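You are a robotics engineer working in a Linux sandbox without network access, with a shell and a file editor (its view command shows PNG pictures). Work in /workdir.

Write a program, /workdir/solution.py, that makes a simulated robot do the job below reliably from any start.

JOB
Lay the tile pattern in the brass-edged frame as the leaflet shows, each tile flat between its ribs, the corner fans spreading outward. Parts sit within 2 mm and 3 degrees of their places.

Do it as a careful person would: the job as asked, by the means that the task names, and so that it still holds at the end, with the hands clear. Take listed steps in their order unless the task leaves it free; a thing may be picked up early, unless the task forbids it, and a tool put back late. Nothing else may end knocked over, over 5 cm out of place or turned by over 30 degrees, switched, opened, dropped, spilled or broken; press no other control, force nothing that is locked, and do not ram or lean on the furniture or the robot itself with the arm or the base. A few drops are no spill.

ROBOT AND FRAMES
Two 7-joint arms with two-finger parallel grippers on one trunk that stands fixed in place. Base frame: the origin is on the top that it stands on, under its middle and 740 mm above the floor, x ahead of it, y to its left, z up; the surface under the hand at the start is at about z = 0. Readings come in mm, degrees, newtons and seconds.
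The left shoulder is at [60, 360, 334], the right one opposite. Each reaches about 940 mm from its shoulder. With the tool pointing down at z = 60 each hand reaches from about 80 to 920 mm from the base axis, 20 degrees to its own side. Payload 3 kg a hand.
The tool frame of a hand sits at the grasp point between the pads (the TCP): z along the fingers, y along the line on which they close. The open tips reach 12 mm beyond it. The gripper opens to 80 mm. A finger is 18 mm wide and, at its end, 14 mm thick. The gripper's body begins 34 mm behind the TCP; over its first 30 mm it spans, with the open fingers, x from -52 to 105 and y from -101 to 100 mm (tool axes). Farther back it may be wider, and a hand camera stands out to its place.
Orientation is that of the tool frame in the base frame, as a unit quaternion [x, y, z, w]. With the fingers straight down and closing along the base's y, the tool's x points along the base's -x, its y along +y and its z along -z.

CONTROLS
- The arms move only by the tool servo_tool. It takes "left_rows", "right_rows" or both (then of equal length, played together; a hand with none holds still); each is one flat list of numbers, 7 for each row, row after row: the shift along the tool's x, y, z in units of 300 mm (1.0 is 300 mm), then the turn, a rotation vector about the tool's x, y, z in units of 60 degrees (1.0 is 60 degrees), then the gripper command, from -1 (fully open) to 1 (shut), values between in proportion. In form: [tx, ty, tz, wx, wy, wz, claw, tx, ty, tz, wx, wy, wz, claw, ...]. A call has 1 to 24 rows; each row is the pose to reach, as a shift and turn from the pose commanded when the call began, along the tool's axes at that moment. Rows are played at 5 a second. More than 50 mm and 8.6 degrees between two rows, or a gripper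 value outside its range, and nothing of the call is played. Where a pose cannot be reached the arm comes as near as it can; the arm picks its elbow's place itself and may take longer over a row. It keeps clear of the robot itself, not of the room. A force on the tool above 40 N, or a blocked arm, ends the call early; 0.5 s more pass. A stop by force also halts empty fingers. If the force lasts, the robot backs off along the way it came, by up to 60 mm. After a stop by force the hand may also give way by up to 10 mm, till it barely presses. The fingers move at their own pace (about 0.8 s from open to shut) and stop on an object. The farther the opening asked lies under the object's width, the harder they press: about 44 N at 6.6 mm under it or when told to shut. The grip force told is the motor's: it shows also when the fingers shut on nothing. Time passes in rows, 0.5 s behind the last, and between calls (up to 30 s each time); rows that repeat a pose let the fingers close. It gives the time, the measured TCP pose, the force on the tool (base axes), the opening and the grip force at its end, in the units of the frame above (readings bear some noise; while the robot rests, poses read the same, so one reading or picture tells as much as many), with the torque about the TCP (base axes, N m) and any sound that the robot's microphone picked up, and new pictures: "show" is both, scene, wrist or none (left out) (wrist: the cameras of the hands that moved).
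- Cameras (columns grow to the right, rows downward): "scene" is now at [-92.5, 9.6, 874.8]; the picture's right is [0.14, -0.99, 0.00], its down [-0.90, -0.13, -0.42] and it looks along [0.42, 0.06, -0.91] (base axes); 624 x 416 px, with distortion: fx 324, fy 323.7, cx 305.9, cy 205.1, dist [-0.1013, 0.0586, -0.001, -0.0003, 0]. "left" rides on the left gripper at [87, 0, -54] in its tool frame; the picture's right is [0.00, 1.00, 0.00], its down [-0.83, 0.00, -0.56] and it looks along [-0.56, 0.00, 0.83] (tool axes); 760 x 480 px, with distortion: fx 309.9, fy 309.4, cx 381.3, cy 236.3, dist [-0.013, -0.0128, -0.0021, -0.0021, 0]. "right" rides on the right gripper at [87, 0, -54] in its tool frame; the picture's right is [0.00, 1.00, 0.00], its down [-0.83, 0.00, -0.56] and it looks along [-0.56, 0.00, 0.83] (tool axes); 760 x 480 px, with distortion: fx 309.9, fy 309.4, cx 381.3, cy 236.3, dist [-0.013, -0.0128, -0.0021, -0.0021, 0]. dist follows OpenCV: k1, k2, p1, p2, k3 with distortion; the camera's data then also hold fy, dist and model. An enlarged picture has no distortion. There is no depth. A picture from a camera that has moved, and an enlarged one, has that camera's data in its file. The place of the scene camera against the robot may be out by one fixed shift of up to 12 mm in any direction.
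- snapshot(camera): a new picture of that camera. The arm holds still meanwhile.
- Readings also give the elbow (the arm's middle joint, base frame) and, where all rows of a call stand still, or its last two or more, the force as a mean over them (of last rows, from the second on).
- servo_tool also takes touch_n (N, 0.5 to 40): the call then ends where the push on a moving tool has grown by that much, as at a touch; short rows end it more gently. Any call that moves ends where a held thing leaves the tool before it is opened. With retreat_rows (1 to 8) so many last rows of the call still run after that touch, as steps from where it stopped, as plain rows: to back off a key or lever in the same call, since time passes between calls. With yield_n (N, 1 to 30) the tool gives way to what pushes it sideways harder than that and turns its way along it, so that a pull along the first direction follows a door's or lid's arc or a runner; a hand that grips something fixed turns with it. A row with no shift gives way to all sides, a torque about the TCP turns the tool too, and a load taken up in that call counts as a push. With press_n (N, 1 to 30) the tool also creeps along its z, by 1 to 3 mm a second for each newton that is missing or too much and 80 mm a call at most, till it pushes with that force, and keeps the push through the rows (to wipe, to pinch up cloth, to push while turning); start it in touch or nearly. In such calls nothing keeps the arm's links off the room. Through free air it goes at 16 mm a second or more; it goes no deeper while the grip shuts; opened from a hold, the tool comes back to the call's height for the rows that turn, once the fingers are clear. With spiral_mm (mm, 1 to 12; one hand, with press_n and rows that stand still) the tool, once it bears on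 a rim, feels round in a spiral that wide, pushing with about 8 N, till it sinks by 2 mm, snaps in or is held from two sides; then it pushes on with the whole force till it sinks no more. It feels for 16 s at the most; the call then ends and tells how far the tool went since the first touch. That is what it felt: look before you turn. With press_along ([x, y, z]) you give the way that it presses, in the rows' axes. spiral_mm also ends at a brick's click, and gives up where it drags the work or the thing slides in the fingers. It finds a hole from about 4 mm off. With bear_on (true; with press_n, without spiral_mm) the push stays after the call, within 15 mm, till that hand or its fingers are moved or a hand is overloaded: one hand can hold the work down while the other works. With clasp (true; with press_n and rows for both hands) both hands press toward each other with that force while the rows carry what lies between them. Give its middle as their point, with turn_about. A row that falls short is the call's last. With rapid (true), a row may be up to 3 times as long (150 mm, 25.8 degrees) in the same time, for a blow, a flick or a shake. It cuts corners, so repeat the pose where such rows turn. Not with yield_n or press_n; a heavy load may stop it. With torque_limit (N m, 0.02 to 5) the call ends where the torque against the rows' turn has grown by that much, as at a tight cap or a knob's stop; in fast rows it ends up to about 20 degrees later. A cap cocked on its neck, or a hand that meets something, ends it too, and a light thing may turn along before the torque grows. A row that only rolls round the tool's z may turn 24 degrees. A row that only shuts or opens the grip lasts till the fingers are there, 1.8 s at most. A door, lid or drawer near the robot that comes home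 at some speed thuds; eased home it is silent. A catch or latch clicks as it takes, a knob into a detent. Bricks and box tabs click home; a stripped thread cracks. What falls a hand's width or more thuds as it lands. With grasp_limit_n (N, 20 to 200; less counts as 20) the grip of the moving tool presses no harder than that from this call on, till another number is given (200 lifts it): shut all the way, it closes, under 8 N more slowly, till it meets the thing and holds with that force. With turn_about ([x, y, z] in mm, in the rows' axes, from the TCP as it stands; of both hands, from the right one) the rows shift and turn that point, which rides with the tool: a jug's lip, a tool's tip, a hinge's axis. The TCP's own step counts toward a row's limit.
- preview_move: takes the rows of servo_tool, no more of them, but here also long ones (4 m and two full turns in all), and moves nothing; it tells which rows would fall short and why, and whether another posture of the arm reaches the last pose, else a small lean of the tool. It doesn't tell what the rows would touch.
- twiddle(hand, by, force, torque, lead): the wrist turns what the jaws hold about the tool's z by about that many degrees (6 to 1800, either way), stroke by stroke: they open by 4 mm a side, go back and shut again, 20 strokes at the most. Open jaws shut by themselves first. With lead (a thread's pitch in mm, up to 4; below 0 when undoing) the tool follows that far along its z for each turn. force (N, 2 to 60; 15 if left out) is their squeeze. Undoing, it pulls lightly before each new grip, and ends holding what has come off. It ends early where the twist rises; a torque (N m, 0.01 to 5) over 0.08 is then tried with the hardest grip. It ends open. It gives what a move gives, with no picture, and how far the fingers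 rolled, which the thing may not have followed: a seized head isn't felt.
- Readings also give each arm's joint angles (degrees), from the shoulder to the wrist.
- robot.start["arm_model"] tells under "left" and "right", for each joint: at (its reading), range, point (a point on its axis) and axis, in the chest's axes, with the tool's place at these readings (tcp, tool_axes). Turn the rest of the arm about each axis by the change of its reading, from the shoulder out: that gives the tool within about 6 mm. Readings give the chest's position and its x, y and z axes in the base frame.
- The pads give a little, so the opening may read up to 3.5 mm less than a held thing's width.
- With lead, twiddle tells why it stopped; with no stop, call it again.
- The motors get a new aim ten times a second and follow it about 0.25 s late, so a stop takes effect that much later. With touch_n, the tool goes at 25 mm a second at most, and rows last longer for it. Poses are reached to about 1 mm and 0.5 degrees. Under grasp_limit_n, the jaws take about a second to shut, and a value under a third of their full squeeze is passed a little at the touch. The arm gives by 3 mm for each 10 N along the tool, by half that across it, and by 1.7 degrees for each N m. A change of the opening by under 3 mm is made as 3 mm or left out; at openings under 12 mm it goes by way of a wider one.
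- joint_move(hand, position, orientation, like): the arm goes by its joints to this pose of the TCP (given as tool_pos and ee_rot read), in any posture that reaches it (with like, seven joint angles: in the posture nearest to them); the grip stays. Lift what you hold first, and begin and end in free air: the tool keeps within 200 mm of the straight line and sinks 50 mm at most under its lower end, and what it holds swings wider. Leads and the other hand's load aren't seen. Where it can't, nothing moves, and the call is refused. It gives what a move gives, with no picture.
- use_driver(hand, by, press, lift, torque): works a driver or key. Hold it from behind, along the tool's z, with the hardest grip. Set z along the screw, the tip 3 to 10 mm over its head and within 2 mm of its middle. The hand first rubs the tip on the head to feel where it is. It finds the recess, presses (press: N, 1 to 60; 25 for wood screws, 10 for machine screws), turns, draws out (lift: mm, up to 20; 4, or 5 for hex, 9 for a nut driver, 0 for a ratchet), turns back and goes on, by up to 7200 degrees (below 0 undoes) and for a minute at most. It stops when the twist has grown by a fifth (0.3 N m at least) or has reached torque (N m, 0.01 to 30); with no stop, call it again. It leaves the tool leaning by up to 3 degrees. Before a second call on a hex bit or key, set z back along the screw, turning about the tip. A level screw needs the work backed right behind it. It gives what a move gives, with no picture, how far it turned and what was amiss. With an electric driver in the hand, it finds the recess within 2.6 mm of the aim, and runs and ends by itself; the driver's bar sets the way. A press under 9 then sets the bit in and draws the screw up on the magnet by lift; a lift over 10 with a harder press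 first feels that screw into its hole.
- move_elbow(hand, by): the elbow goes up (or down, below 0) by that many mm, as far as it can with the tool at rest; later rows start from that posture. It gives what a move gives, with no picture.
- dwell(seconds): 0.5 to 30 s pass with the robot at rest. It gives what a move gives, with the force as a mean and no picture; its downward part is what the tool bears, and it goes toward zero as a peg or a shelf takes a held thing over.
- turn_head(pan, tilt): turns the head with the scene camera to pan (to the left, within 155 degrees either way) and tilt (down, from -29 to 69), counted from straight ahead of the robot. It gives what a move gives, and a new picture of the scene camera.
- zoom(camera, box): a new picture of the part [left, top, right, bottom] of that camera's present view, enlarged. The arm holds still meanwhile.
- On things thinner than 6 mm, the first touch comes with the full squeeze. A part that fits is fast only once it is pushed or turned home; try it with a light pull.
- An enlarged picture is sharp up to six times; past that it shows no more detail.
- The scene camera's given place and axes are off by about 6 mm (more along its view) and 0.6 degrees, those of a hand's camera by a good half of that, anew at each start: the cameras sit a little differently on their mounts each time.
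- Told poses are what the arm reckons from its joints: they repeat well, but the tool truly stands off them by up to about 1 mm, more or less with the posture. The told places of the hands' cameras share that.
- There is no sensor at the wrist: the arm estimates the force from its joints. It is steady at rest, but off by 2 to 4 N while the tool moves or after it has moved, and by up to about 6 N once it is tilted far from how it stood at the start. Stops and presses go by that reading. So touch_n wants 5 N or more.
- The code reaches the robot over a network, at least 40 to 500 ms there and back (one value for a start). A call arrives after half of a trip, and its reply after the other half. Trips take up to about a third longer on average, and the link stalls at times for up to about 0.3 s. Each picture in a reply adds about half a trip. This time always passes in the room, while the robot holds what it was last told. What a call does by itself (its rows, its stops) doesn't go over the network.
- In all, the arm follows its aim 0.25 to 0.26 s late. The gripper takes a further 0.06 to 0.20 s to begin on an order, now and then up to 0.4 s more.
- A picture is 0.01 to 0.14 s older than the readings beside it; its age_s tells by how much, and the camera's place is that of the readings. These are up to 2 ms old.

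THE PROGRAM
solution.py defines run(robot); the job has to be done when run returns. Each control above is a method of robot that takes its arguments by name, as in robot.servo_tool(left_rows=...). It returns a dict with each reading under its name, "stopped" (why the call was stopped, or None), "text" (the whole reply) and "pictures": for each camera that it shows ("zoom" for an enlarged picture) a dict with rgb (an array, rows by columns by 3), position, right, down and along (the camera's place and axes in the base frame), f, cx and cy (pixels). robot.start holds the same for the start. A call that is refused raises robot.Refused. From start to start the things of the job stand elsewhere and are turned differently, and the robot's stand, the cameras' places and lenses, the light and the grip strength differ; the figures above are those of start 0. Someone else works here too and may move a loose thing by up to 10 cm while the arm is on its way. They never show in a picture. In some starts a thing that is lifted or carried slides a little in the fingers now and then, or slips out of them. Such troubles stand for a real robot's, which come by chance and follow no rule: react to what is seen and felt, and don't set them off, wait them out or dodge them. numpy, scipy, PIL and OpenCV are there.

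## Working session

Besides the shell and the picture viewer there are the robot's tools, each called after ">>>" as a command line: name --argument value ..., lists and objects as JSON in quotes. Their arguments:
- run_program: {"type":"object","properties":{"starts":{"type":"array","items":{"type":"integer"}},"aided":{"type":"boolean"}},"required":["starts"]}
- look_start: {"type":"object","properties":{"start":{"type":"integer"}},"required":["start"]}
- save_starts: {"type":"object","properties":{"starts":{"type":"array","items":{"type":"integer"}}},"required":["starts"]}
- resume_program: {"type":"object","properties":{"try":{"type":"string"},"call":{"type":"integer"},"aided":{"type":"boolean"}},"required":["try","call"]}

Start 0 reads:
time: 0.0
left_tool_pos: [600.1, 263.5, 283.4]
left_ee_rot: [0.0, 1.0, 0.0, 0.0]
left_force: [0.0, 0.0, 0.0]
left_torque: [0.0, 0.0, 0.0]
left_finger_gap: 80.1
left_grip_force: 0.1
left_joint angles: [6.9, 3.2, 3.2, 122.2, -0.2, 54.7, 10.2]
left_elbow: [158.2, 343.1, 645.1]
right_tool_pos: [510.5, -155.8, 316.7]
right_ee_rot: [0.0, 1.0, 0.0, 0.001]
right_force: [0.0, 0.0, 0.0]
right_torque: [0.0, 0.0, 0.0]
right_finger_gap: 80.1
right_grip_force: 0.1
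right_joint angles: [19.2, -8.1, 5.1, 130.2, 0.8, 57.7, 23.8]
right_elbow: [92.0, -340.9, 657.8]
chest position: [0.1, 0.0, 334.2]
chest axes: [[1.0, 0.0, 0.0], [0.0, 1.0, 0.0], [0.0, 0.0, 1.0]]
head pan, tilt: [8.1, 65.0]
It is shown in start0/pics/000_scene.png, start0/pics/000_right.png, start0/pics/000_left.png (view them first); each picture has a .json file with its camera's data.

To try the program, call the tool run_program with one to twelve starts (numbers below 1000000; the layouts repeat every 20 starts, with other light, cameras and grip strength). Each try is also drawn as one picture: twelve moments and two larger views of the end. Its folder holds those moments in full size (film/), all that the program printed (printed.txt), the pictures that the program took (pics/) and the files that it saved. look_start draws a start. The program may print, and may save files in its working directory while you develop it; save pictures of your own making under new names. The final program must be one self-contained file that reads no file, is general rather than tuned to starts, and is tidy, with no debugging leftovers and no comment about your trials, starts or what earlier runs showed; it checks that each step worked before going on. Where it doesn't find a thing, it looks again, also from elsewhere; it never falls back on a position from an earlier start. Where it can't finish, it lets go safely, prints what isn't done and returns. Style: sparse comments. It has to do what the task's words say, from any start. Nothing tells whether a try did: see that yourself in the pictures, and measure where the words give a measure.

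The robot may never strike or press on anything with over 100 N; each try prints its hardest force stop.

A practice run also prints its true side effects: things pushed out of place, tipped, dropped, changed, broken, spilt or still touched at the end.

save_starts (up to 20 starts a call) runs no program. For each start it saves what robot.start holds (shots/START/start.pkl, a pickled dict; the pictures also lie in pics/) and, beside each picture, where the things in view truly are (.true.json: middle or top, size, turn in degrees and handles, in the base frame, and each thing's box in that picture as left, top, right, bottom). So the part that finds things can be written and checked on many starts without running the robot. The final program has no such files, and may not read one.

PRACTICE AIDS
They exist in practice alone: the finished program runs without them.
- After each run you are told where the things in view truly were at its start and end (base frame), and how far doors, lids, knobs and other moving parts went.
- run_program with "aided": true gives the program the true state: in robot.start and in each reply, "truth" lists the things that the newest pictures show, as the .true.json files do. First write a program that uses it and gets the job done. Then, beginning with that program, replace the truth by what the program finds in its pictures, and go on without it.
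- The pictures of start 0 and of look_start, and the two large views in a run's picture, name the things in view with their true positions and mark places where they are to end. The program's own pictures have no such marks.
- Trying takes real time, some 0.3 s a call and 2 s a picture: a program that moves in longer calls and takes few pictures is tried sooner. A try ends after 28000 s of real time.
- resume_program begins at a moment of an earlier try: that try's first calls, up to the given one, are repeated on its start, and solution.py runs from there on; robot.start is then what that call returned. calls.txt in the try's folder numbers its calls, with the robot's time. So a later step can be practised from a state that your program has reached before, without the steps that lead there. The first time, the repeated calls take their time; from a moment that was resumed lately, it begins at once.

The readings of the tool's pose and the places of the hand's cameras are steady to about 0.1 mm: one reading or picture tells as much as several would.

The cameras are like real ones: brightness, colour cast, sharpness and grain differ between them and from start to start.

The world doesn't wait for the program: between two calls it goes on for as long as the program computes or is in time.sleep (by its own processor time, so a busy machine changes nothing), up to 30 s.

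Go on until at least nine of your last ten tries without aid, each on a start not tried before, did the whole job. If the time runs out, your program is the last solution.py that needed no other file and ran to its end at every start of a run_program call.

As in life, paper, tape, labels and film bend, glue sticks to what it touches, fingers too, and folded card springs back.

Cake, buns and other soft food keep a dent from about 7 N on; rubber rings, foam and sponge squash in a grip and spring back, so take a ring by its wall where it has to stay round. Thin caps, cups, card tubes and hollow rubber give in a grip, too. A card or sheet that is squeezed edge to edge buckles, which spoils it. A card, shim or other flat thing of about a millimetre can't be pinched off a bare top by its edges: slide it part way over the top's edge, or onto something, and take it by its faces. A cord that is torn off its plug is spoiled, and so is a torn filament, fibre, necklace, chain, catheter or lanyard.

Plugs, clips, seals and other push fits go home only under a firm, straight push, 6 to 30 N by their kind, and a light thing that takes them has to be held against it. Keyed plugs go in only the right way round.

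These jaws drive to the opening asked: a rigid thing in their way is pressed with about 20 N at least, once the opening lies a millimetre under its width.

```bash
cd /workdir; ls -laR . | head -50; cat start0/pics/*.json; nproc; python3 -V; python3 -c "import cv2,scipy,numpy;print(cv2.__version__,scipy.__version__,numpy.__version__)"
```

```text
.:
total 16
drwxr-xr-x  4 agent agent 4096 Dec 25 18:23 .
drwxr-xr-x 22 root  root  4096 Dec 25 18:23 ..
drwxr-xr-x  2 agent agent 4096 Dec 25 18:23 pics
drwxr-xr-x  3 agent agent 4096 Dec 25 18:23 start0

./pics:
total 8
drwxr-xr-x 2 agent agent 4096 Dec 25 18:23 .
drwxr-xr-x 4 agent agent 4096 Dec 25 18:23 ..

./start0:
total 12
drwxr-xr-x 3 agent agent 4096 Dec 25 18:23 .
drwxr-xr-x 4 agent agent 4096 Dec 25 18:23 ..
drwxr-xr-x 2 agent agent 4096 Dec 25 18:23 pics

./start0/pics:
total 1196
drwxr-xr-x 2 agent agent   4096 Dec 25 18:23 .
drwxr-xr-x 3 agent agent   4096 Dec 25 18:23 ..
-rw-r--r-- 1 agent agent    273 Jan  1  1970 000_left.json
-rw-r--r-- 1 agent agent 437587 Jan  1  1970 000_left.png
-rw-r--r-- 1 agent agent    275 Jan  1  1970 000_right.json
-rw-r--r-- 1 agent agent 386044 Jan  1  1970 000_right.png
-rw-r--r-- 1 agent agent    272 Jan  1  1970 000_scene.json
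-rw-r--r-- 1 agent agent 374516 Jan  1  1970 000_scene.png
{"position": [513.6, 264.0, 336.4], "right": [0.0013, 1.0, -0.0005], "down": [0.8264, -0.0007, 0.5632], "along": [0.5632, -0.0012, -0.8264], "f": 309.9, "cx": 381.3, "cy": 236.3, "fy": 309.4, "dist": [-0.013, -0.0128, -0.0021, -0.0021, 0], "model": "radial", "age_s": 0.13}{"position": [423.9, -155.3, 369.3], "right": [0.0006, 1.0, -0.0003], "down": [0.8253, -0.0003, 0.5646], "along": [0.5646, -0.0006, -0.8253], "f": 309.9, "cx": 381.3, "cy": 236.3, "fy": 309.4, "dist": [-0.013, -0.0128, -0.0021, -0.0021, 0], "model": "radial", "age_s": 0.106}{"position": [-92.5, 9.6, 874.8], "right": [0.1405, -0.9901, 0.0], "down": [-0.8973, -0.1274, -0.4226], "along": [0.4184, 0.0594, -0.9063], "f": 324.0, "cx": 305.9, "cy": 205.1, "fy": 323.7, "dist": [-0.1013, 0.0586, -0.001, -0.0003, 0], "model": "radial", "age_s": 0.133}2
Python 3.13.15
4.12.0 1.16.1 2.3.5
```

View /workdir/start0/pics/000_scene.png

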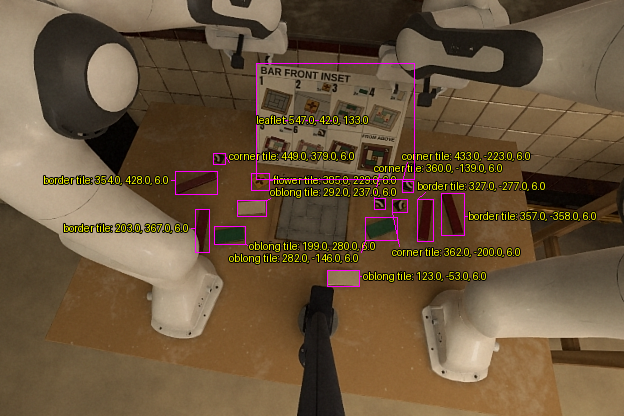

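View /workdir/start0/pics/000_right.png

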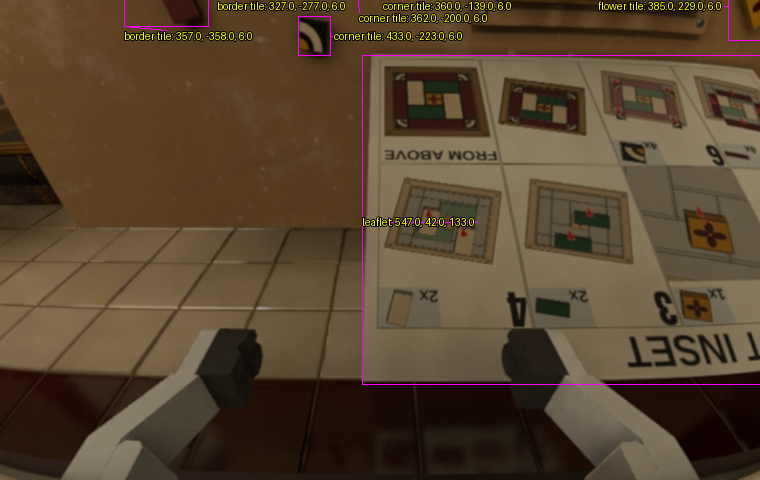

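View /workdir/start0/pics/000_left.png

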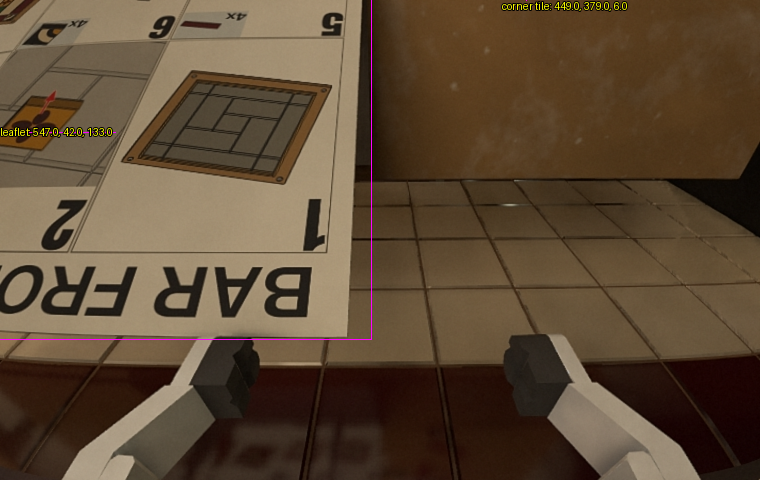

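>>> save_starts --starts '[0,1,2,3,4,5,6,7,8,9,10,11,12,13,14,15,16,17,18,19]'

```text
shots/0: start.pkl, pics/000_scene.true.json, pics/000_right.true.json, pics/000_left.true.json
shots/1: start.pkl, pics/000_scene.true.json, pics/000_right.true.json, pics/000_left.true.json
shots/2: start.pkl, pics/000_scene.true.json, pics/000_right.true.json, pics/000_left.true.json
shots/3: start.pkl, pics/000_scene.true.json, pics/000_right.true.json, pics/000_left.true.json
shots/4: start.pkl, pics/000_scene.true.json, pics/000_right.true.json, pics/000_left.true.json
shots/5: start.pkl, pics/000_scene.true.json, pics/000_right.true.json, pics/000_left.true.json
shots/6: start.pkl, pics/000_scene.true.json, pics/000_right.true.json, pics/000_left.true.json
shots/7: start.pkl, pics/000_scene.true.json, pics/000_right.true.json, pics/000_left.true.json
shots/8: start.pkl, pics/000_scene.true.json, pics/000_right.true.json, pics/000_left.true.json
shots/9: start.pkl, pics/000_scene.true.json, pics/000_right.true.json, pics/000_left.true.json
shots/10: start.pkl, pics/000_scene.true.json, pics/000_right.true.json, pics/000_left.true.json
shots/11: start.pkl, pics/000_scene.true.json, pics/000_right.true.json, pics/000_left.true.json
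shots/12: start.pkl, pics/000_scene.true.json, pics/000_right.true.json, pics/000_left.true.json
shots/13: start.pkl, pics/000_scene.true.json, pics/000_right.true.json, pics/000_left.true.json
shots/14: start.pkl, pics/000_scene.true.json, pics/000_right.true.json, pics/000_left.true.json
shots/15: start.pkl, pics/000_scene.true.json, pics/000_right.true.json, pics/000_left.true.json
shots/16: start.pkl, pics/000_scene.true.json, pics/000_right.true.json, pics/000_left.true.json
shots/17: start.pkl, pics/000_scene.true.json, pics/000_right.true.json, pics/000_left.true.json
shots/18: start.pkl, pics/000_scene.true.json, pics/000_right.true.json, pics/000_left.true.json
shots/19: start.pkl, pics/000_scene.true.json, pics/000_right.true.json, pics/000_left.true.json
```

>>> look_start --start 1

```text
time: 0.0
left_tool_pos: [524.6, 446.4, 342.2]
left_ee_rot: [0.0, 1.0, 0.0, 0.001]
left_force: [0.0, 0.0, 0.0]
left_torque: [0.0, 0.0, 0.0]
left_finger_gap: 80.0
left_grip_force: 0.0
left_joint angles: [-10.3, -13.3, -0.3, 131.9, -0.1, 61.3, -10.5]
left_elbow: [68.0, 362.3, 661.1]
right_tool_pos: [629.3, -134.9, 306.2]
right_ee_rot: [0.0, 1.0, 0.0, 0.0]
right_force: [0.0, 0.0, 0.0]
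right_torque: [0.0, 0.0, 0.0]
right_finger_gap: 80.0
right_grip_force: 0.1
right_joint angles: [17.0, 12.3, 4.9, 106.5, -1.2, 61.3, 22.4]
right_elbow: [198.9, -310.0, 625.1]
chest position: [-0.1, 0.0, 334.1]
chest axes: [[1.0, 0.0, 0.0], [0.0, 1.0, 0.0], [0.0, 0.0, 1.0]]
head pan, tilt: [15.0, 64.6]
pictures: runs/002_start1/pics/000_scene.png, runs/002_start1/pics/000_right.png, runs/002_start1/pics/000_left.png
```

```bash
cd /workdir; cat shots/0/pics/000_scene.true.json; echo; python3 -c "
import pickle
d=pickle.load(open('shots/0/start.pkl','rb'))
for k,v in d.items():
    if k=='pictures':
        for c,p in v.items(): print(c,{a:(b if a!='rgb' else b.shape) for a,b in p.items()})
    else: print(k,v)
"; ls shots/0/pics
```

```text
{"time_s": 0.0, "things": [{"name": "flower tile", "centre": [385.0, 229.0, 6.0], "size": [40.0, 40.0, 12.0], "yaw": -138.0, "tilt": 0, "foot_top_z": [0.0, 12.0], "box": [251, 173, 269, 190]}, {"name": "oblong tile", "centre": [199.0, 280.0, 6.0], "size": [84.0, 40.0, 12.0], "yaw": -74.0, "tilt": 0, "foot_top_z": [0.0, 12.0], "box": [214, 226, 245, 244]}, {"name": "border tile", "centre": [203.0, 367.0, 6.0], "size": [128.0, 28.0, 12.0], "yaw": 7.0, "tilt": 0, "foot_top_z": [0.0, 12.0], "box": [195, 209, 209, 252]}, {"name": "corner tile", "centre": [360.0, -139.0, 6.0], "size": [28.0, 28.0, 12.0], "yaw": -79.0, "tilt": 0, "foot_top_z": [0.0, 12.0], "box": [374, 198, 385, 209]}, {"name": "oblong tile", "centre": [123.0, -53.0, 6.0], "size": [84.0, 40.0, 12.0], "yaw": -84.0, "tilt": 0, "foot_top_z": [0.0, 12.0], "box": [327, 270, 359, 286]}, {"name": "border tile", "centre": [354.0, 428.0, 6.0], "size": [128.0, 28.0, 12.0], "yaw": -58.0, "tilt": 0, "foot_top_z": [0.0, 12.0], "box": [175, 171, 217, 194]}, {"name": "corner tile", "centre":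 [362.0, -200.0, 6.0], "size": [28.0, 28.0, 12.0], "yaw": 38.0, "tilt": 0, "foot_top_z": [0.0, 12.0], "box": [392, 199, 407, 212]}, {"name": "oblong tile", "centre": [282.0, -146.0, 6.0], "size": [84.0, 40.0, 12.0], "yaw": -62.0, "tilt": 0, "foot_top_z": [0.0, 12.0], "box": [365, 217, 397, 240]}, {"name": "border tile", "centre": [327.0, -277.0, 6.0], "size": [128.0, 28.0, 12.0], "yaw": -7.0, "tilt": 0, "foot_top_z": [0.0, 12.0], "box": [417, 199, 433, 241]}, {"name": "corner tile", "centre": [449.0, 379.0, 6.0], "size": [28.0, 28.0, 12.0], "yaw": -102.0, "tilt": 0, "foot_top_z": [0.0, 12.0], "box": [213, 153, 225, 164]}, {"name": "oblong tile", "centre": [292.0, 237.0, 6.0], "size": [84.0, 40.0, 12.0], "yaw": -77.0, "tilt": 0, "foot_top_z": [0.0, 12.0], "box": [237, 200, 266, 216]}, {"name": "border tile", "centre": [357.0, -358.0, 6.0], "size": [128.0, 28.0, 12.0], "yaw": 14.0, "tilt": 0, "foot_top_z": [0.0, 12.0], "box": [441, 193, 464, 235]}, {"name": "corner tile", "centre": [433.0, -223.0, 6.0], "size": [28.0, 28.0, 12.0], "yaw": 81.0, "tilt": 0, "foot_top_z": [0.0, 12.0], "box": [402, 181, 413, 192]}, {"name": "leaflet", "centre": [547.0, 42.0, 133.0], "size": [420.0, 193.0, 265.0], "yaw": -90.0, "tilt": 0, "foot_top_z": [0.0, 265.0], "box": [256, 63, 414, 179]}]}
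stopped None
text time: 0.0
left_tool_pos: [600.1, 263.5, 283.4]
left_ee_rot: [0.0, 1.0, 0.0, 0.0]
left_force: [0.0, 0.0, 0.0]
left_torque: [0.0, 0.0, 0.0]
left_finger_gap: 80.1
left_grip_force: 0.1
left_joint angles: [6.9, 3.2, 3.2, 122.2, -0.2, 54.7, 10.2]
left_elbow: [158.2, 343.1, 645.1]
right_tool_pos: [510.5, -155.8, 316.7]
right_ee_rot: [0.0, 1.0, 0.0, 0.001]
right_force: [0.0, 0.0, 0.0]
right_torque: [0.0, 0.0, 0.0]
right_finger_gap: 80.1
right_grip_force: 0.1
right_joint angles: [19.2, -8.1, 5.1, 130.2, 0.8, 57.7, 23.8]
right_elbow: [92.0, -340.9, 657.8]
chest position: [0.1, 0.0, 334.2]
chest axes: [[1.0, 0.0, 0.0], [0.0, 1.0, 0.0], [0.0, 0.0, 1.0]]
head pan, tilt: [8.1, 65.0]
time 0.0
left_tool_pos [600.1, 263.5, 283.4]
left_ee_rot [0.0, 1.0, 0.0, 0.0]
left_force [0.0, 0.0, 0.0]
left_torque [0.0, 0.0, 0.0]
left_finger_gap 80.1
left_grip_force 0.1
left_joint angles [6.9, 3.2, 3.2, 122.2, -0.2, 54.7, 10.2]
left_elbow [158.2, 343.1, 645.1]
right_tool_pos [510.5, -155.8, 316.7]
right_ee_rot [0.0, 1.0, 0.0, 0.001]
right_force [0.0, 0.0, 0.0]
right_torque [0.0, 0.0, 0.0]
right_finger_gap 80.1
right_grip_force 0.1
right_joint angles [19.2, -8.1, 5.1, 130.2, 0.8, 57.7, 23.8]
right_elbow [92.0, -340.9, 657.8]
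chest position [0.1, 0.0, 334.2]
chest axes [[1.0, 0.0, 0.0], [0.0, 1.0, 0.0], [0.0, 0.0, 1.0]]
head pan, tilt [8.1, 65.0]
scene {'position': array([-92.5,   9.6, 874.8]), 'right': array([ 0.1405, -0.9901,  0.    ]), 'down': array([-0.8973, -0.1274, -0.4226]), 'along': array([ 0.4184,  0.0594, -0.9063]), 'f': 324.0, 'cx': 305.9, 'cy': 205.1, 'fy': 323.7, 'dist': array([-0.1013,  0.0586, -0.001 , -0.0003,  0.    ]), 'model': 'radial', 'age_s': 0.133, 'rgb': (416, 624, 3)}
right {'position': array([ 423.9, -155.3,  369.3]), 'right': array([ 6.e-04,  1.e+00, -3.e-04]), 'down': array([ 8.253e-01, -3.000e-04,  5.646e-01]), 'along': array([ 5.646e-01, -6.000e-04, -8.253e-01]), 'f': 309.9, 'cx': 381.3, 'cy': 236.3, 'fy': 309.4, 'dist': array([-0.013 , -0.0128, -0.0021, -0.0021,  0.    ]), 'model': 'radial', 'age_s': 0.106, 'rgb': (480, 760, 3)}
left {'position': array([513.6, 264. , 336.4]), 'right': array([ 1.3e-03,  1.0e+00, -5.0e-04]), 'down': array([ 8.264e-01, -7.000e-04,  5.632e-01]), 'along': array([ 0.5632, -0.0012, -0.8264]), 'f': 309.9, 'cx': 381.3, 'cy': 236.3, 'fy': 309.4, 'dist': array([-0.013 , -0.0128, -0.0021, -0.0021,  0.    ]), 'model': 'radial', 'age_s': 0.13, 'rgb': (480, 760, 3)}
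arm_model {'left': {'at': [6.95, 3.17, 3.21, 122.15, -0.22, 54.7, 10.24], 'range': [[-164.0, 164.0], [-99.0, 99.0], [-164.0, 164.0], [6.0, 174.0], [-164.0, 164.0], [-33.0, 179.0], [-209.0, 119.0]], 'point': [[60.0, 360.0, 0.0], [60.0, 360.0, 0.0], [77.3, 357.9, 315.6], [158.4, 343.4, 311.0], [513.7, 279.2, 156.3], [513.7, 279.2, 156.3], [600.3, 263.5, 49.3]], 'axis': [[0.0, 0.0, -1.0], [0.121, 0.9927, 0.0], [-0.0548, 0.0067, -0.9985], [0.1763, 0.9843, -0.0031], [-0.8029, 0.1456, 0.5781], [0.1785, 0.984, 0.0], [0.0002, -0.0001, 1.0]], 'slides': [False, False, False, False, False, False, False], 'tcp': [600.2, 263.5, -50.7], 'tool_axes': [[-1.0, 0.0008, 0.0002], [0.0008, 1.0, 0.0001], [-0.0002, 0.0001, -1.0]]}, 'right': {'at': [19.2, -8.1, 5.07, 130.25, 0.81, 57.74, 23.77], 'range': [[-164.0, 164.0], [-99.0, 99.0], [-164.0, 164.0], [6.0, 174.0], [-164.0, 164.0], [-33.0, 179.0], [-209.0, 119.0]], 'point': [[60.0, -360.0, 0.0], [60.0, -360.0, 0.0], [17.9, -374.6, 312.9], [92.4, -341.0, 324.5], [429.6, -191.2, 189.8], [429.6, -191.2, 189.8], [510.3, -155.7, 83.0]], 'axis': [[0.0, 0.0, 1.0], [-0.3289, 0.9444, 0.0], [-0.1331, -0.0464, 0.99], [-0.4102, 0.9119, -0.0124], [0.7747, 0.3412, -0.5325], [-0.4033, 0.9151, -0.0005], [0.0016, 0.0002, -1.0]], 'slides': [False, False, False, False, False, False, False], 'tcp': [510.4, -155.7, -17.0], 'tool_axes': [[-1.0, -0.0003, -0.0016], [-0.0003, 1.0, 0.0002], [0.0016, 0.0002, -1.0]]}}
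000_left.json
000_left.png
000_left.true.json
000_right.json
000_right.png
000_right.true.json
000_scene.json
000_scene.png
000_scene.true.json
```

View /workdir/runs/002_start1/pics/000_scene.png

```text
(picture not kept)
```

```bash
cd /workdir; mkdir -p dev; python3 -c "
import pickle,cv2,json,numpy as np
for g in range(0,20,6):
  ims=[]
  for s in range(g,min(g+6,20)):
    d=pickle.load(open(f'shots/{s}/start.pkl','rb'))
    im=d['scene']['rgb'][:,:,::-1].copy() if 'scene' in d else d['pictures']['scene']['rgb'][:,:,::-1].copy()
    im=cv2.resize(im,(624,416))
    cv2.putText(im,str(s),(5,25),0,0.8,(0,255,255),2)
    ims.append(im)
  while len(ims)<6: ims.append(ims[0]*0)
  cv2.imwrite(f'dev/m{g}.png',np.vstack([np.hstack(ims[i:i+2]) for i in (0,2,4)]))
for s in range(20):
    d=pickle.load(open(f'shots/{s}/start.pkl','rb'))
    p=d['pictures']
    print(s,d['left_tool_pos'],d['right_tool_pos'],d['head pan, tilt'],p['scene']['position'],p['scene']['f'],p['scene']['rgb'].shape,p['left']['f'],p['left']['rgb'].shape,p['right']['f'], d['chest position'],d['arm_model']['left']['point'][0])
    t=json.load(open(f'shots/{s}/pics/000_scene.true.json'))['things']
    print('   ',' '.join('%s(%d,%d,%d|%d)'%(x['name'][:2],*x['centre'],x['yaw']) for x in t))
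"
```

```text
0 [600.1, 263.5, 283.4] [510.5, -155.8, 316.7] [8.1, 65.0] [-92.5   9.6 874.8] 324.0 (416, 624, 3) 309.9 (480, 760, 3) 309.9 [0.1, 0.0, 334.2] [60.0, 360.0, 0.0]
    fl(385,229,6|-138) ob(199,280,6|-74) bo(203,367,6|7) co(360,-139,6|-79) ob(123,-53,6|-84) bo(354,428,6|-58) co(362,-200,6|38) ob(282,-146,6|-62) bo(327,-277,6|-7) co(449,379,6|-102) ob(292,237,6|-77) bo(357,-358,6|14) co(433,-223,6|81) le(547,42,133|-90)
1 [524.6, 446.4, 342.2] [629.3, -134.9, 306.2] [15.0, 64.6] [-93.5  17.8 875.3] 254.3 (416, 624, 3) 309.9 (480, 760, 3) 309.9 [-0.1, 0.0, 334.1] [60.0, 360.0, 0.0]
    fl(413,344,6|-122) ob(180,363,6|-59) bo(318,486,6|12) co(342,-53,6|-156) ob(131,31,6|118) bo(389,579,6|28) co(451,-118,6|-4) ob(238,-45,6|-115) bo(235,-182,6|-6) co(485,460,6|-120) ob(307,400,6|161) bo(322,-261,6|-9) co(315,-107,6|72) le(554,150,133|-90)
2 [521.6, 423.5, 250.2] [555.1, -71.9, 278.2] [12.2, 58.8] [-84.5  16.4 882.7] 265.9 (416, 624, 3) 309.9 (480, 760, 3) 309.9 [-0.1, -0.0, 334.0] [60.0, 360.0, 0.0]
    fl(431,372,6|-116) ob(246,368,6|-111) bo(394,454,6|-3) co(492,-24,6|-59) ob(364,-58,6|-94) bo(318,566,6|29) co(546,-102,6|35) ob(429,-57,6|-91) bo(402,-169,6|-10) co(544,449,6|179) ob(342,358,6|-110) bo(390,-252,6|19) co(525,-153,6|-89) le(654,150,133|-90)
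3 [526.2, 200.2, 326.0] [629.0, -262.9, 286.3] [-6.8, 61.3] [-86.9  -8.6 879.4] 273.7 (416, 624, 3) 309.9 (480, 760, 3) 309.9 [0.0, -0.0, 334.0] [60.0, 360.0, 0.0]
    fl(473,253,6|-91) ob(294,182,6|-70) bo(358,307,6|12) co(511,-173,6|-74) ob(304,-196,6|-149) bo(314,375,6|-174) co(517,-285,6|-13) ob(410,-254,6|-106) bo(317,-353,6|1) co(619,275,6|-109) ob(413,208,6|-93) bo(399,-403,6|1) co(597,-294,6|67) le(654,0,133|-90)
4 [618.8, 247.3, 288.0] [497.1, -278.4, 305.1] [5.1, 61.3] [-86.5   6.5 879.4] 305.5 (416, 624, 3) 309.9 (480, 760, 3) 309.9 [-0.0, 0.0, 333.9] [60.0, 360.0, 0.0]
    fl(458,236,6|33) ob(262,260,6|-93) bo(430,359,6|-7) co(511,-152,6|-83) ob(259,-176,6|100) bo(394,462,6|6) co(571,-195,6|7) ob(408,-174,6|-88) bo(438,-297,6|-3) co(435,304,6|-78) ob(348,235,6|-105) bo(324,-377,6|19) co(541,-308,6|123) le(654,50,133|-90)
5 [549.7, 188.0, 309.8] [603.4, -317.6, 348.4] [10.9, 63.0] [-90.   13.5 877.3] 318.6 (416, 624, 3) 309.9 (480, 760, 3) 309.9 [0.0, -0.1, 334.0] [60.0, 360.0, 0.0]
    fl(499,225,6|139) ob(256,283,6|-58) bo(391,387,6|-5) co(470,-172,6|-77) ob(245,-148,6|-90) bo(339,453,6|-2) co(515,-221,6|9) ob(333,-186,6|-116) bo(392,-271,6|8) co(475,310,6|-72) ob(409,238,6|-97) bo(448,-371,6|7) co(608,-276,6|45) le(651,22,133|-90)
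6 [596.5, 174.1, 306.8] [468.3, -269.2, 304.6] [24.7, 60.8] [-92.4  31.1 880. ] 269.7 (416, 624, 3) 309.9 (480, 760, 3) 309.9 [-0.0, 0.1, 333.9] [60.0, 360.0, 0.0]
    fl(477,226,6|-84) ob(240,179,6|-85) bo(408,363,6|2) co(446,-184,6|15) ob(229,-139,6|-127) bo(458,483,6|-22) co(515,-226,6|-3) ob(351,-148,6|-110) bo(373,-265,6|-2) co(588,333,6|-60) ob(378,250,6|-104) bo(409,-322,6|6) co(519,-277,6|88) le(647,45,133|-90)
7 [646.7, 181.3, 247.6] [473.5, -355.9, 291.4] [-13.9, 60.1] [-86.8 -18.1 881. ] 266.2 (416, 624, 3) 309.9 (480, 760, 3) 309.9 [-0.2, -0.1, 334.1] [60.0, 360.0, 0.0]
    fl(470,115,6|77) ob(246,71,6|-99) bo(411,299,6|1) co(493,-222,6|-15) ob(217,-244,6|-101) bo(479,358,6|-11) co(596,-310,6|-94) ob(426,-280,6|-77) bo(286,-361,6|-16) co(572,216,6|-89) ob(410,203,6|-102) bo(352,-456,6|-27) co(660,-318,6|68) le(654,-50,133|-90)
8 [489.7, 271.3, 255.3] [596.3, -294.1, 268.0] [8.0, 60.3] [-85.6  10.4 880.6] 281.1 (416, 624, 3) 309.9 (480, 760, 3) 309.9 [-0.1, 0.1, 334.0] [60.0, 360.0, 0.0]
    fl(436,227,6|-60) ob(259,224,6|-104) bo(422,366,6|161) co(513,-114,6|-106) ob(358,-198,6|-77) bo(494,472,6|40) co(547,-216,6|52) ob(433,-161,6|-77) bo(409,-292,6|-10) co(537,383,6|83) ob(338,238,6|-106) bo(360,-395,6|-19) co(604,-250,6|84) le(654,50,133|-90)
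9 [494.2, 263.1, 263.4] [512.8, -225.4, 286.4] [21.8, 64.2] [-95.5  25.8 875.8] 256.7 (416, 624, 3) 309.9 (480, 760, 3) 309.9 [-0.1, 0.1, 333.9] [60.0, 360.0, 0.0]
    fl(507,268,6|-85) ob(278,324,6|-82) bo(399,427,6|2) co(497,-62,6|-90) ob(229,-59,6|-127) bo(367,500,6|7) co(478,-223,6|-13) ob(428,-104,6|-103) bo(377,-214,6|3) co(555,351,6|-78) ob(417,290,6|-114) bo(321,-266,6|-3) co(530,-243,6|117) le(654,100,133|-90)
10 [553.4, 84.3, 340.9] [547.6, -377.6, 276.1] [-7.4, 64.3] [-91.2  -9.  875.7] 274.8 (416, 624, 3) 309.9 (480, 760, 3) 309.9 [-0.2, 0.0, 334.0] [60.0, 360.0, 0.0]
    fl(352,180,6|-92) ob(191,146,6|135) bo(362,283,6|-11) co(441,-225,6|-68) ob(241,-288,6|-63) bo(378,362,6|-22) co(460,-352,6|46) ob(342,-249,6|-96) bo(247,-390,6|-14) co(574,192,6|-33) ob(287,182,6|-104) bo(280,-484,6|154) co(412,-450,6|-136) le(599,-65,133|-91)
11 [495.8, 200.7, 316.3] [591.1, -311.2, 298.5] [-6.5, 61.7] [-87.3  -8.2 878.9] 316.0 (416, 624, 3) 309.9 (480, 760, 3) 309.9 [-0.1, 0.0, 334.2] [60.0, 360.0, 0.0]
    fl(483,200,6|-173) ob(292,177,6|-74) bo(485,342,6|-2) co(499,-191,6|-95) ob(290,-201,6|-77) bo(290,360,6|-34) co(514,-289,6|5) ob(441,-252,6|-81) bo(379,-340,6|-8) co(478,267,6|-101) ob(416,226,6|-93) bo(522,-422,6|8) co(605,-289,6|97) le(643,1,133|-88)
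12 [559.0, 414.7, 242.3] [625.3, -121.0, 241.0] [15.8, 59.3] [-86.4  20.8 882. ] 346.6 (416, 624, 3) 309.9 (480, 760, 3) 309.9 [-0.1, 0.1, 333.9] [60.0, 360.0, 0.0]
    fl(503,367,6|-72) ob(309,399,6|-20) bo(350,471,6|9) co(487,-71,6|34) ob(252,-26,6|-126) bo(385,532,6|-1) co(487,-159,6|85) ob(402,-59,6|-118) bo(360,-177,6|11) co(640,430,6|-114) ob(415,338,6|-89) bo(330,-250,6|17) co(539,-230,6|68) le(642,136,133|-90)
13 [483.6, 325.0, 328.9] [559.6, -123.7, 252.9] [14.0, 62.5] [-90.1  17.4 877.9] 268.2 (416, 624, 3) 309.9 (480, 760, 3) 309.9 [0.1, -0.0, 334.0] [60.0, 360.0, 0.0]
    fl(500,313,6|-74) ob(298,315,6|-63) bo(423,436,6|-171) co(467,-68,6|-93) ob(233,-116,6|-51) bo(406,518,6|-6) co(585,-189,6|21) ob(407,-102,6|-89) bo(336,-211,6|-3) co(532,406,6|152) ob(428,307,6|-106) bo(372,-320,6|13) co(644,-238,6|108) le(654,100,133|-90)
14 [676.8, 176.3, 312.6] [532.8, -331.4, 306.1] [-11.2, 64.7] [-92.7 -13.4 875.1] 267.3 (416, 624, 3) 309.9 (480, 760, 3) 309.9 [-0.2, 0.1, 334.0] [60.0, 360.0, 0.0]
    fl(413,130,6|-69) ob(211,183,6|-103) bo(332,257,6|0) co(433,-213,6|-60) ob(221,-281,6|-143) bo(438,381,6|2) co(463,-331,6|44) ob(352,-266,6|-110) bo(293,-379,6|17) co(537,228,6|-120) ob(286,180,6|-83) bo(362,-464,6|-18) co(415,-391,6|32) le(601,-78,133|-90)
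15 [536.4, 208.2, 272.6] [527.4, -267.3, 296.3] [-3.2, 60.3] [-84.9  -4.3 880.7] 258.5 (416, 624, 3) 309.9 (480, 760, 3) 309.9 [-0.1, 0.1, 334.0] [60.0, 360.0, 0.0]
    fl(507,264,6|-97) ob(268,260,6|-73) bo(358,369,6|-4) co(465,-141,6|-119) ob(222,-146,6|41) bo(518,427,6|-168) co(588,-229,6|-6) ob(371,-167,6|-77) bo(430,-288,6|-2) co(445,277,6|-76) ob(370,247,6|-120) bo(459,-394,6|-31) co(567,-325,6|97) le(654,50,133|-90)
16 [538.6, 205.4, 267.4] [520.5, -351.3, 309.3] [-4.1, 61.3] [-86.5  -5.3 879.5] 330.7 (416, 624, 3) 309.9 (480, 760, 3) 309.9 [0.1, -0.1, 333.9] [60.0, 360.0, 0.0]
    fl(442,205,6|102) ob(209,138,6|-82) bo(324,334,6|9) co(514,-217,6|124) ob(330,-226,6|-54) bo(478,365,6|-16) co(500,-290,6|-19) ob(440,-201,6|73) bo(406,-344,6|4) co(542,284,6|-73) ob(356,217,6|-17) bo(522,-433,6|6) co(637,-270,6|118) le(654,0,133|-90)
17 [651.8, 204.5, 334.0] [595.3, -268.0, 298.1] [-1.2, 62.3] [-87.7  -1.5 878.1] 327.7 (416, 624, 3) 309.9 (480, 760, 3) 309.9 [0.1, 0.2, 333.9] [60.0, 360.0, 0.0]
    fl(398,238,6|89) ob(129,217,6|-85) bo(250,315,6|-11) co(337,-188,6|85) ob(119,-154,6|-120) bo(247,404,6|26) co(458,-272,6|-75) ob(247,-213,6|-57) bo(255,-312,6|3) co(339,179,6|149) ob(242,200,6|-89) bo(401,-406,6|-10) co(566,-244,6|94) le(554,0,133|-90)
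18 [546.2, 269.9, 276.2] [529.2, -238.5, 346.1] [12.9, 61.7] [-88.7  16.2 878.9] 340.4 (416, 624, 3) 309.9 (480, 760, 3) 309.9 [-0.1, -0.0, 334.2] [60.0, 360.0, 0.0]
    fl(512,240,6|-89) ob(232,266,6|-83) bo(326,357,6|0) co(487,-128,6|-179) ob(253,-141,6|-108) bo(306,477,6|-32) co(578,-222,6|32) ob(368,-156,6|-83) bo(396,-259,6|-4) co(546,362,6|161) ob(413,275,6|-90) bo(513,-352,6|9) co(406,-329,6|127) le(654,50,133|-90)
19 [612.9, 119.7, 347.5] [422.1, -294.4, 265.1] [-2.0, 62.0] [-87.3  -2.5 878.5] 323.4 (416, 624, 3) 309.9 (480, 760, 3) 309.9 [-0.0, -0.1, 334.1] [60.0, 360.0, 0.0]
    fl(447,166,6|-78) ob(265,207,6|34) bo(315,331,6|8) co(381,-269,6|-83) ob(245,-222,6|-125) bo(362,429,6|-8) co(515,-258,6|-29) ob(379,-192,6|-93) bo(284,-309,6|2) co(474,311,6|-110) ob(369,209,6|-111) bo(328,-442,6|-11) co(435,-360,6|91) le(594,23,133|-89)
```

View /workdir/dev/m0.png

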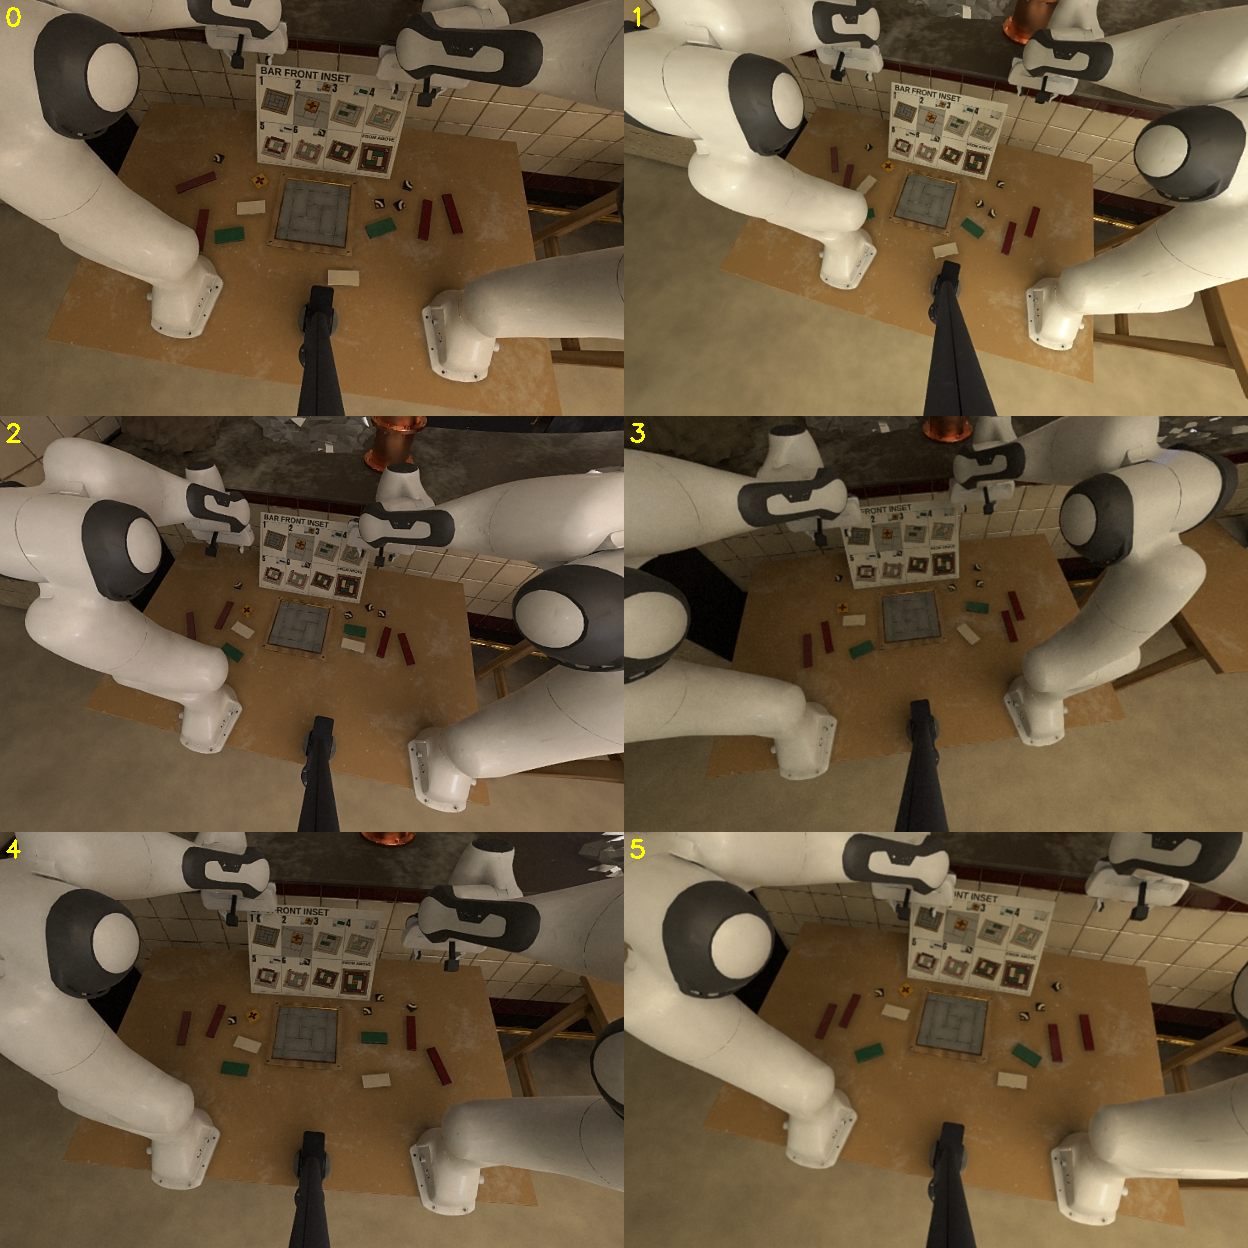

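```bash
cd /workdir; cat > solution.py <<'EOF'
import numpy as np, cv2, pickle
def proj(p, P):
    d=np.array(P,float)-p['position']
    x,y,z=d@p['right'],d@p['down'],d@p['along']
    x/=z;y/=z
    k=p['dist'];r2=x*x+y*y
    s=1+k[0]*r2+k[1]*r2*r2
    return p['f']*x*s+p['cx'],p['fy']*y*s+p['cy']
def run(robot):
    s=robot.start
    print([k for k in s])
    print(s['truth'])
    tr=s['truth']
    if isinstance(tr,dict): tr=tr.get('scene',tr)
    if isinstance(tr,dict): tr=tr['things']
    lf=[t for t in tr if t['name']=='leaflet'][0]
    p=s['pictures']['scene']
    c=np.array(lf['centre'])
    u,v=proj(p,c)
    r=robot.zoom(camera='scene',box=[int(u-90),int(v-60),int(u+90),int(v+60)])
    z=r['pictures']['zoom']
    print({k:(w if k!='rgb' else w.shape) for k,w in z.items()})
    print(r['text'])
    u,v=proj(p,[c[0]-240,c[1],0])
    r=robot.zoom(camera='scene',box=[int(u-75),int(v-50),int(u+75),int(v+50)])
    print(r['text'])
    print(r.get('truth'))
EOF
```

```text
(no output)
```

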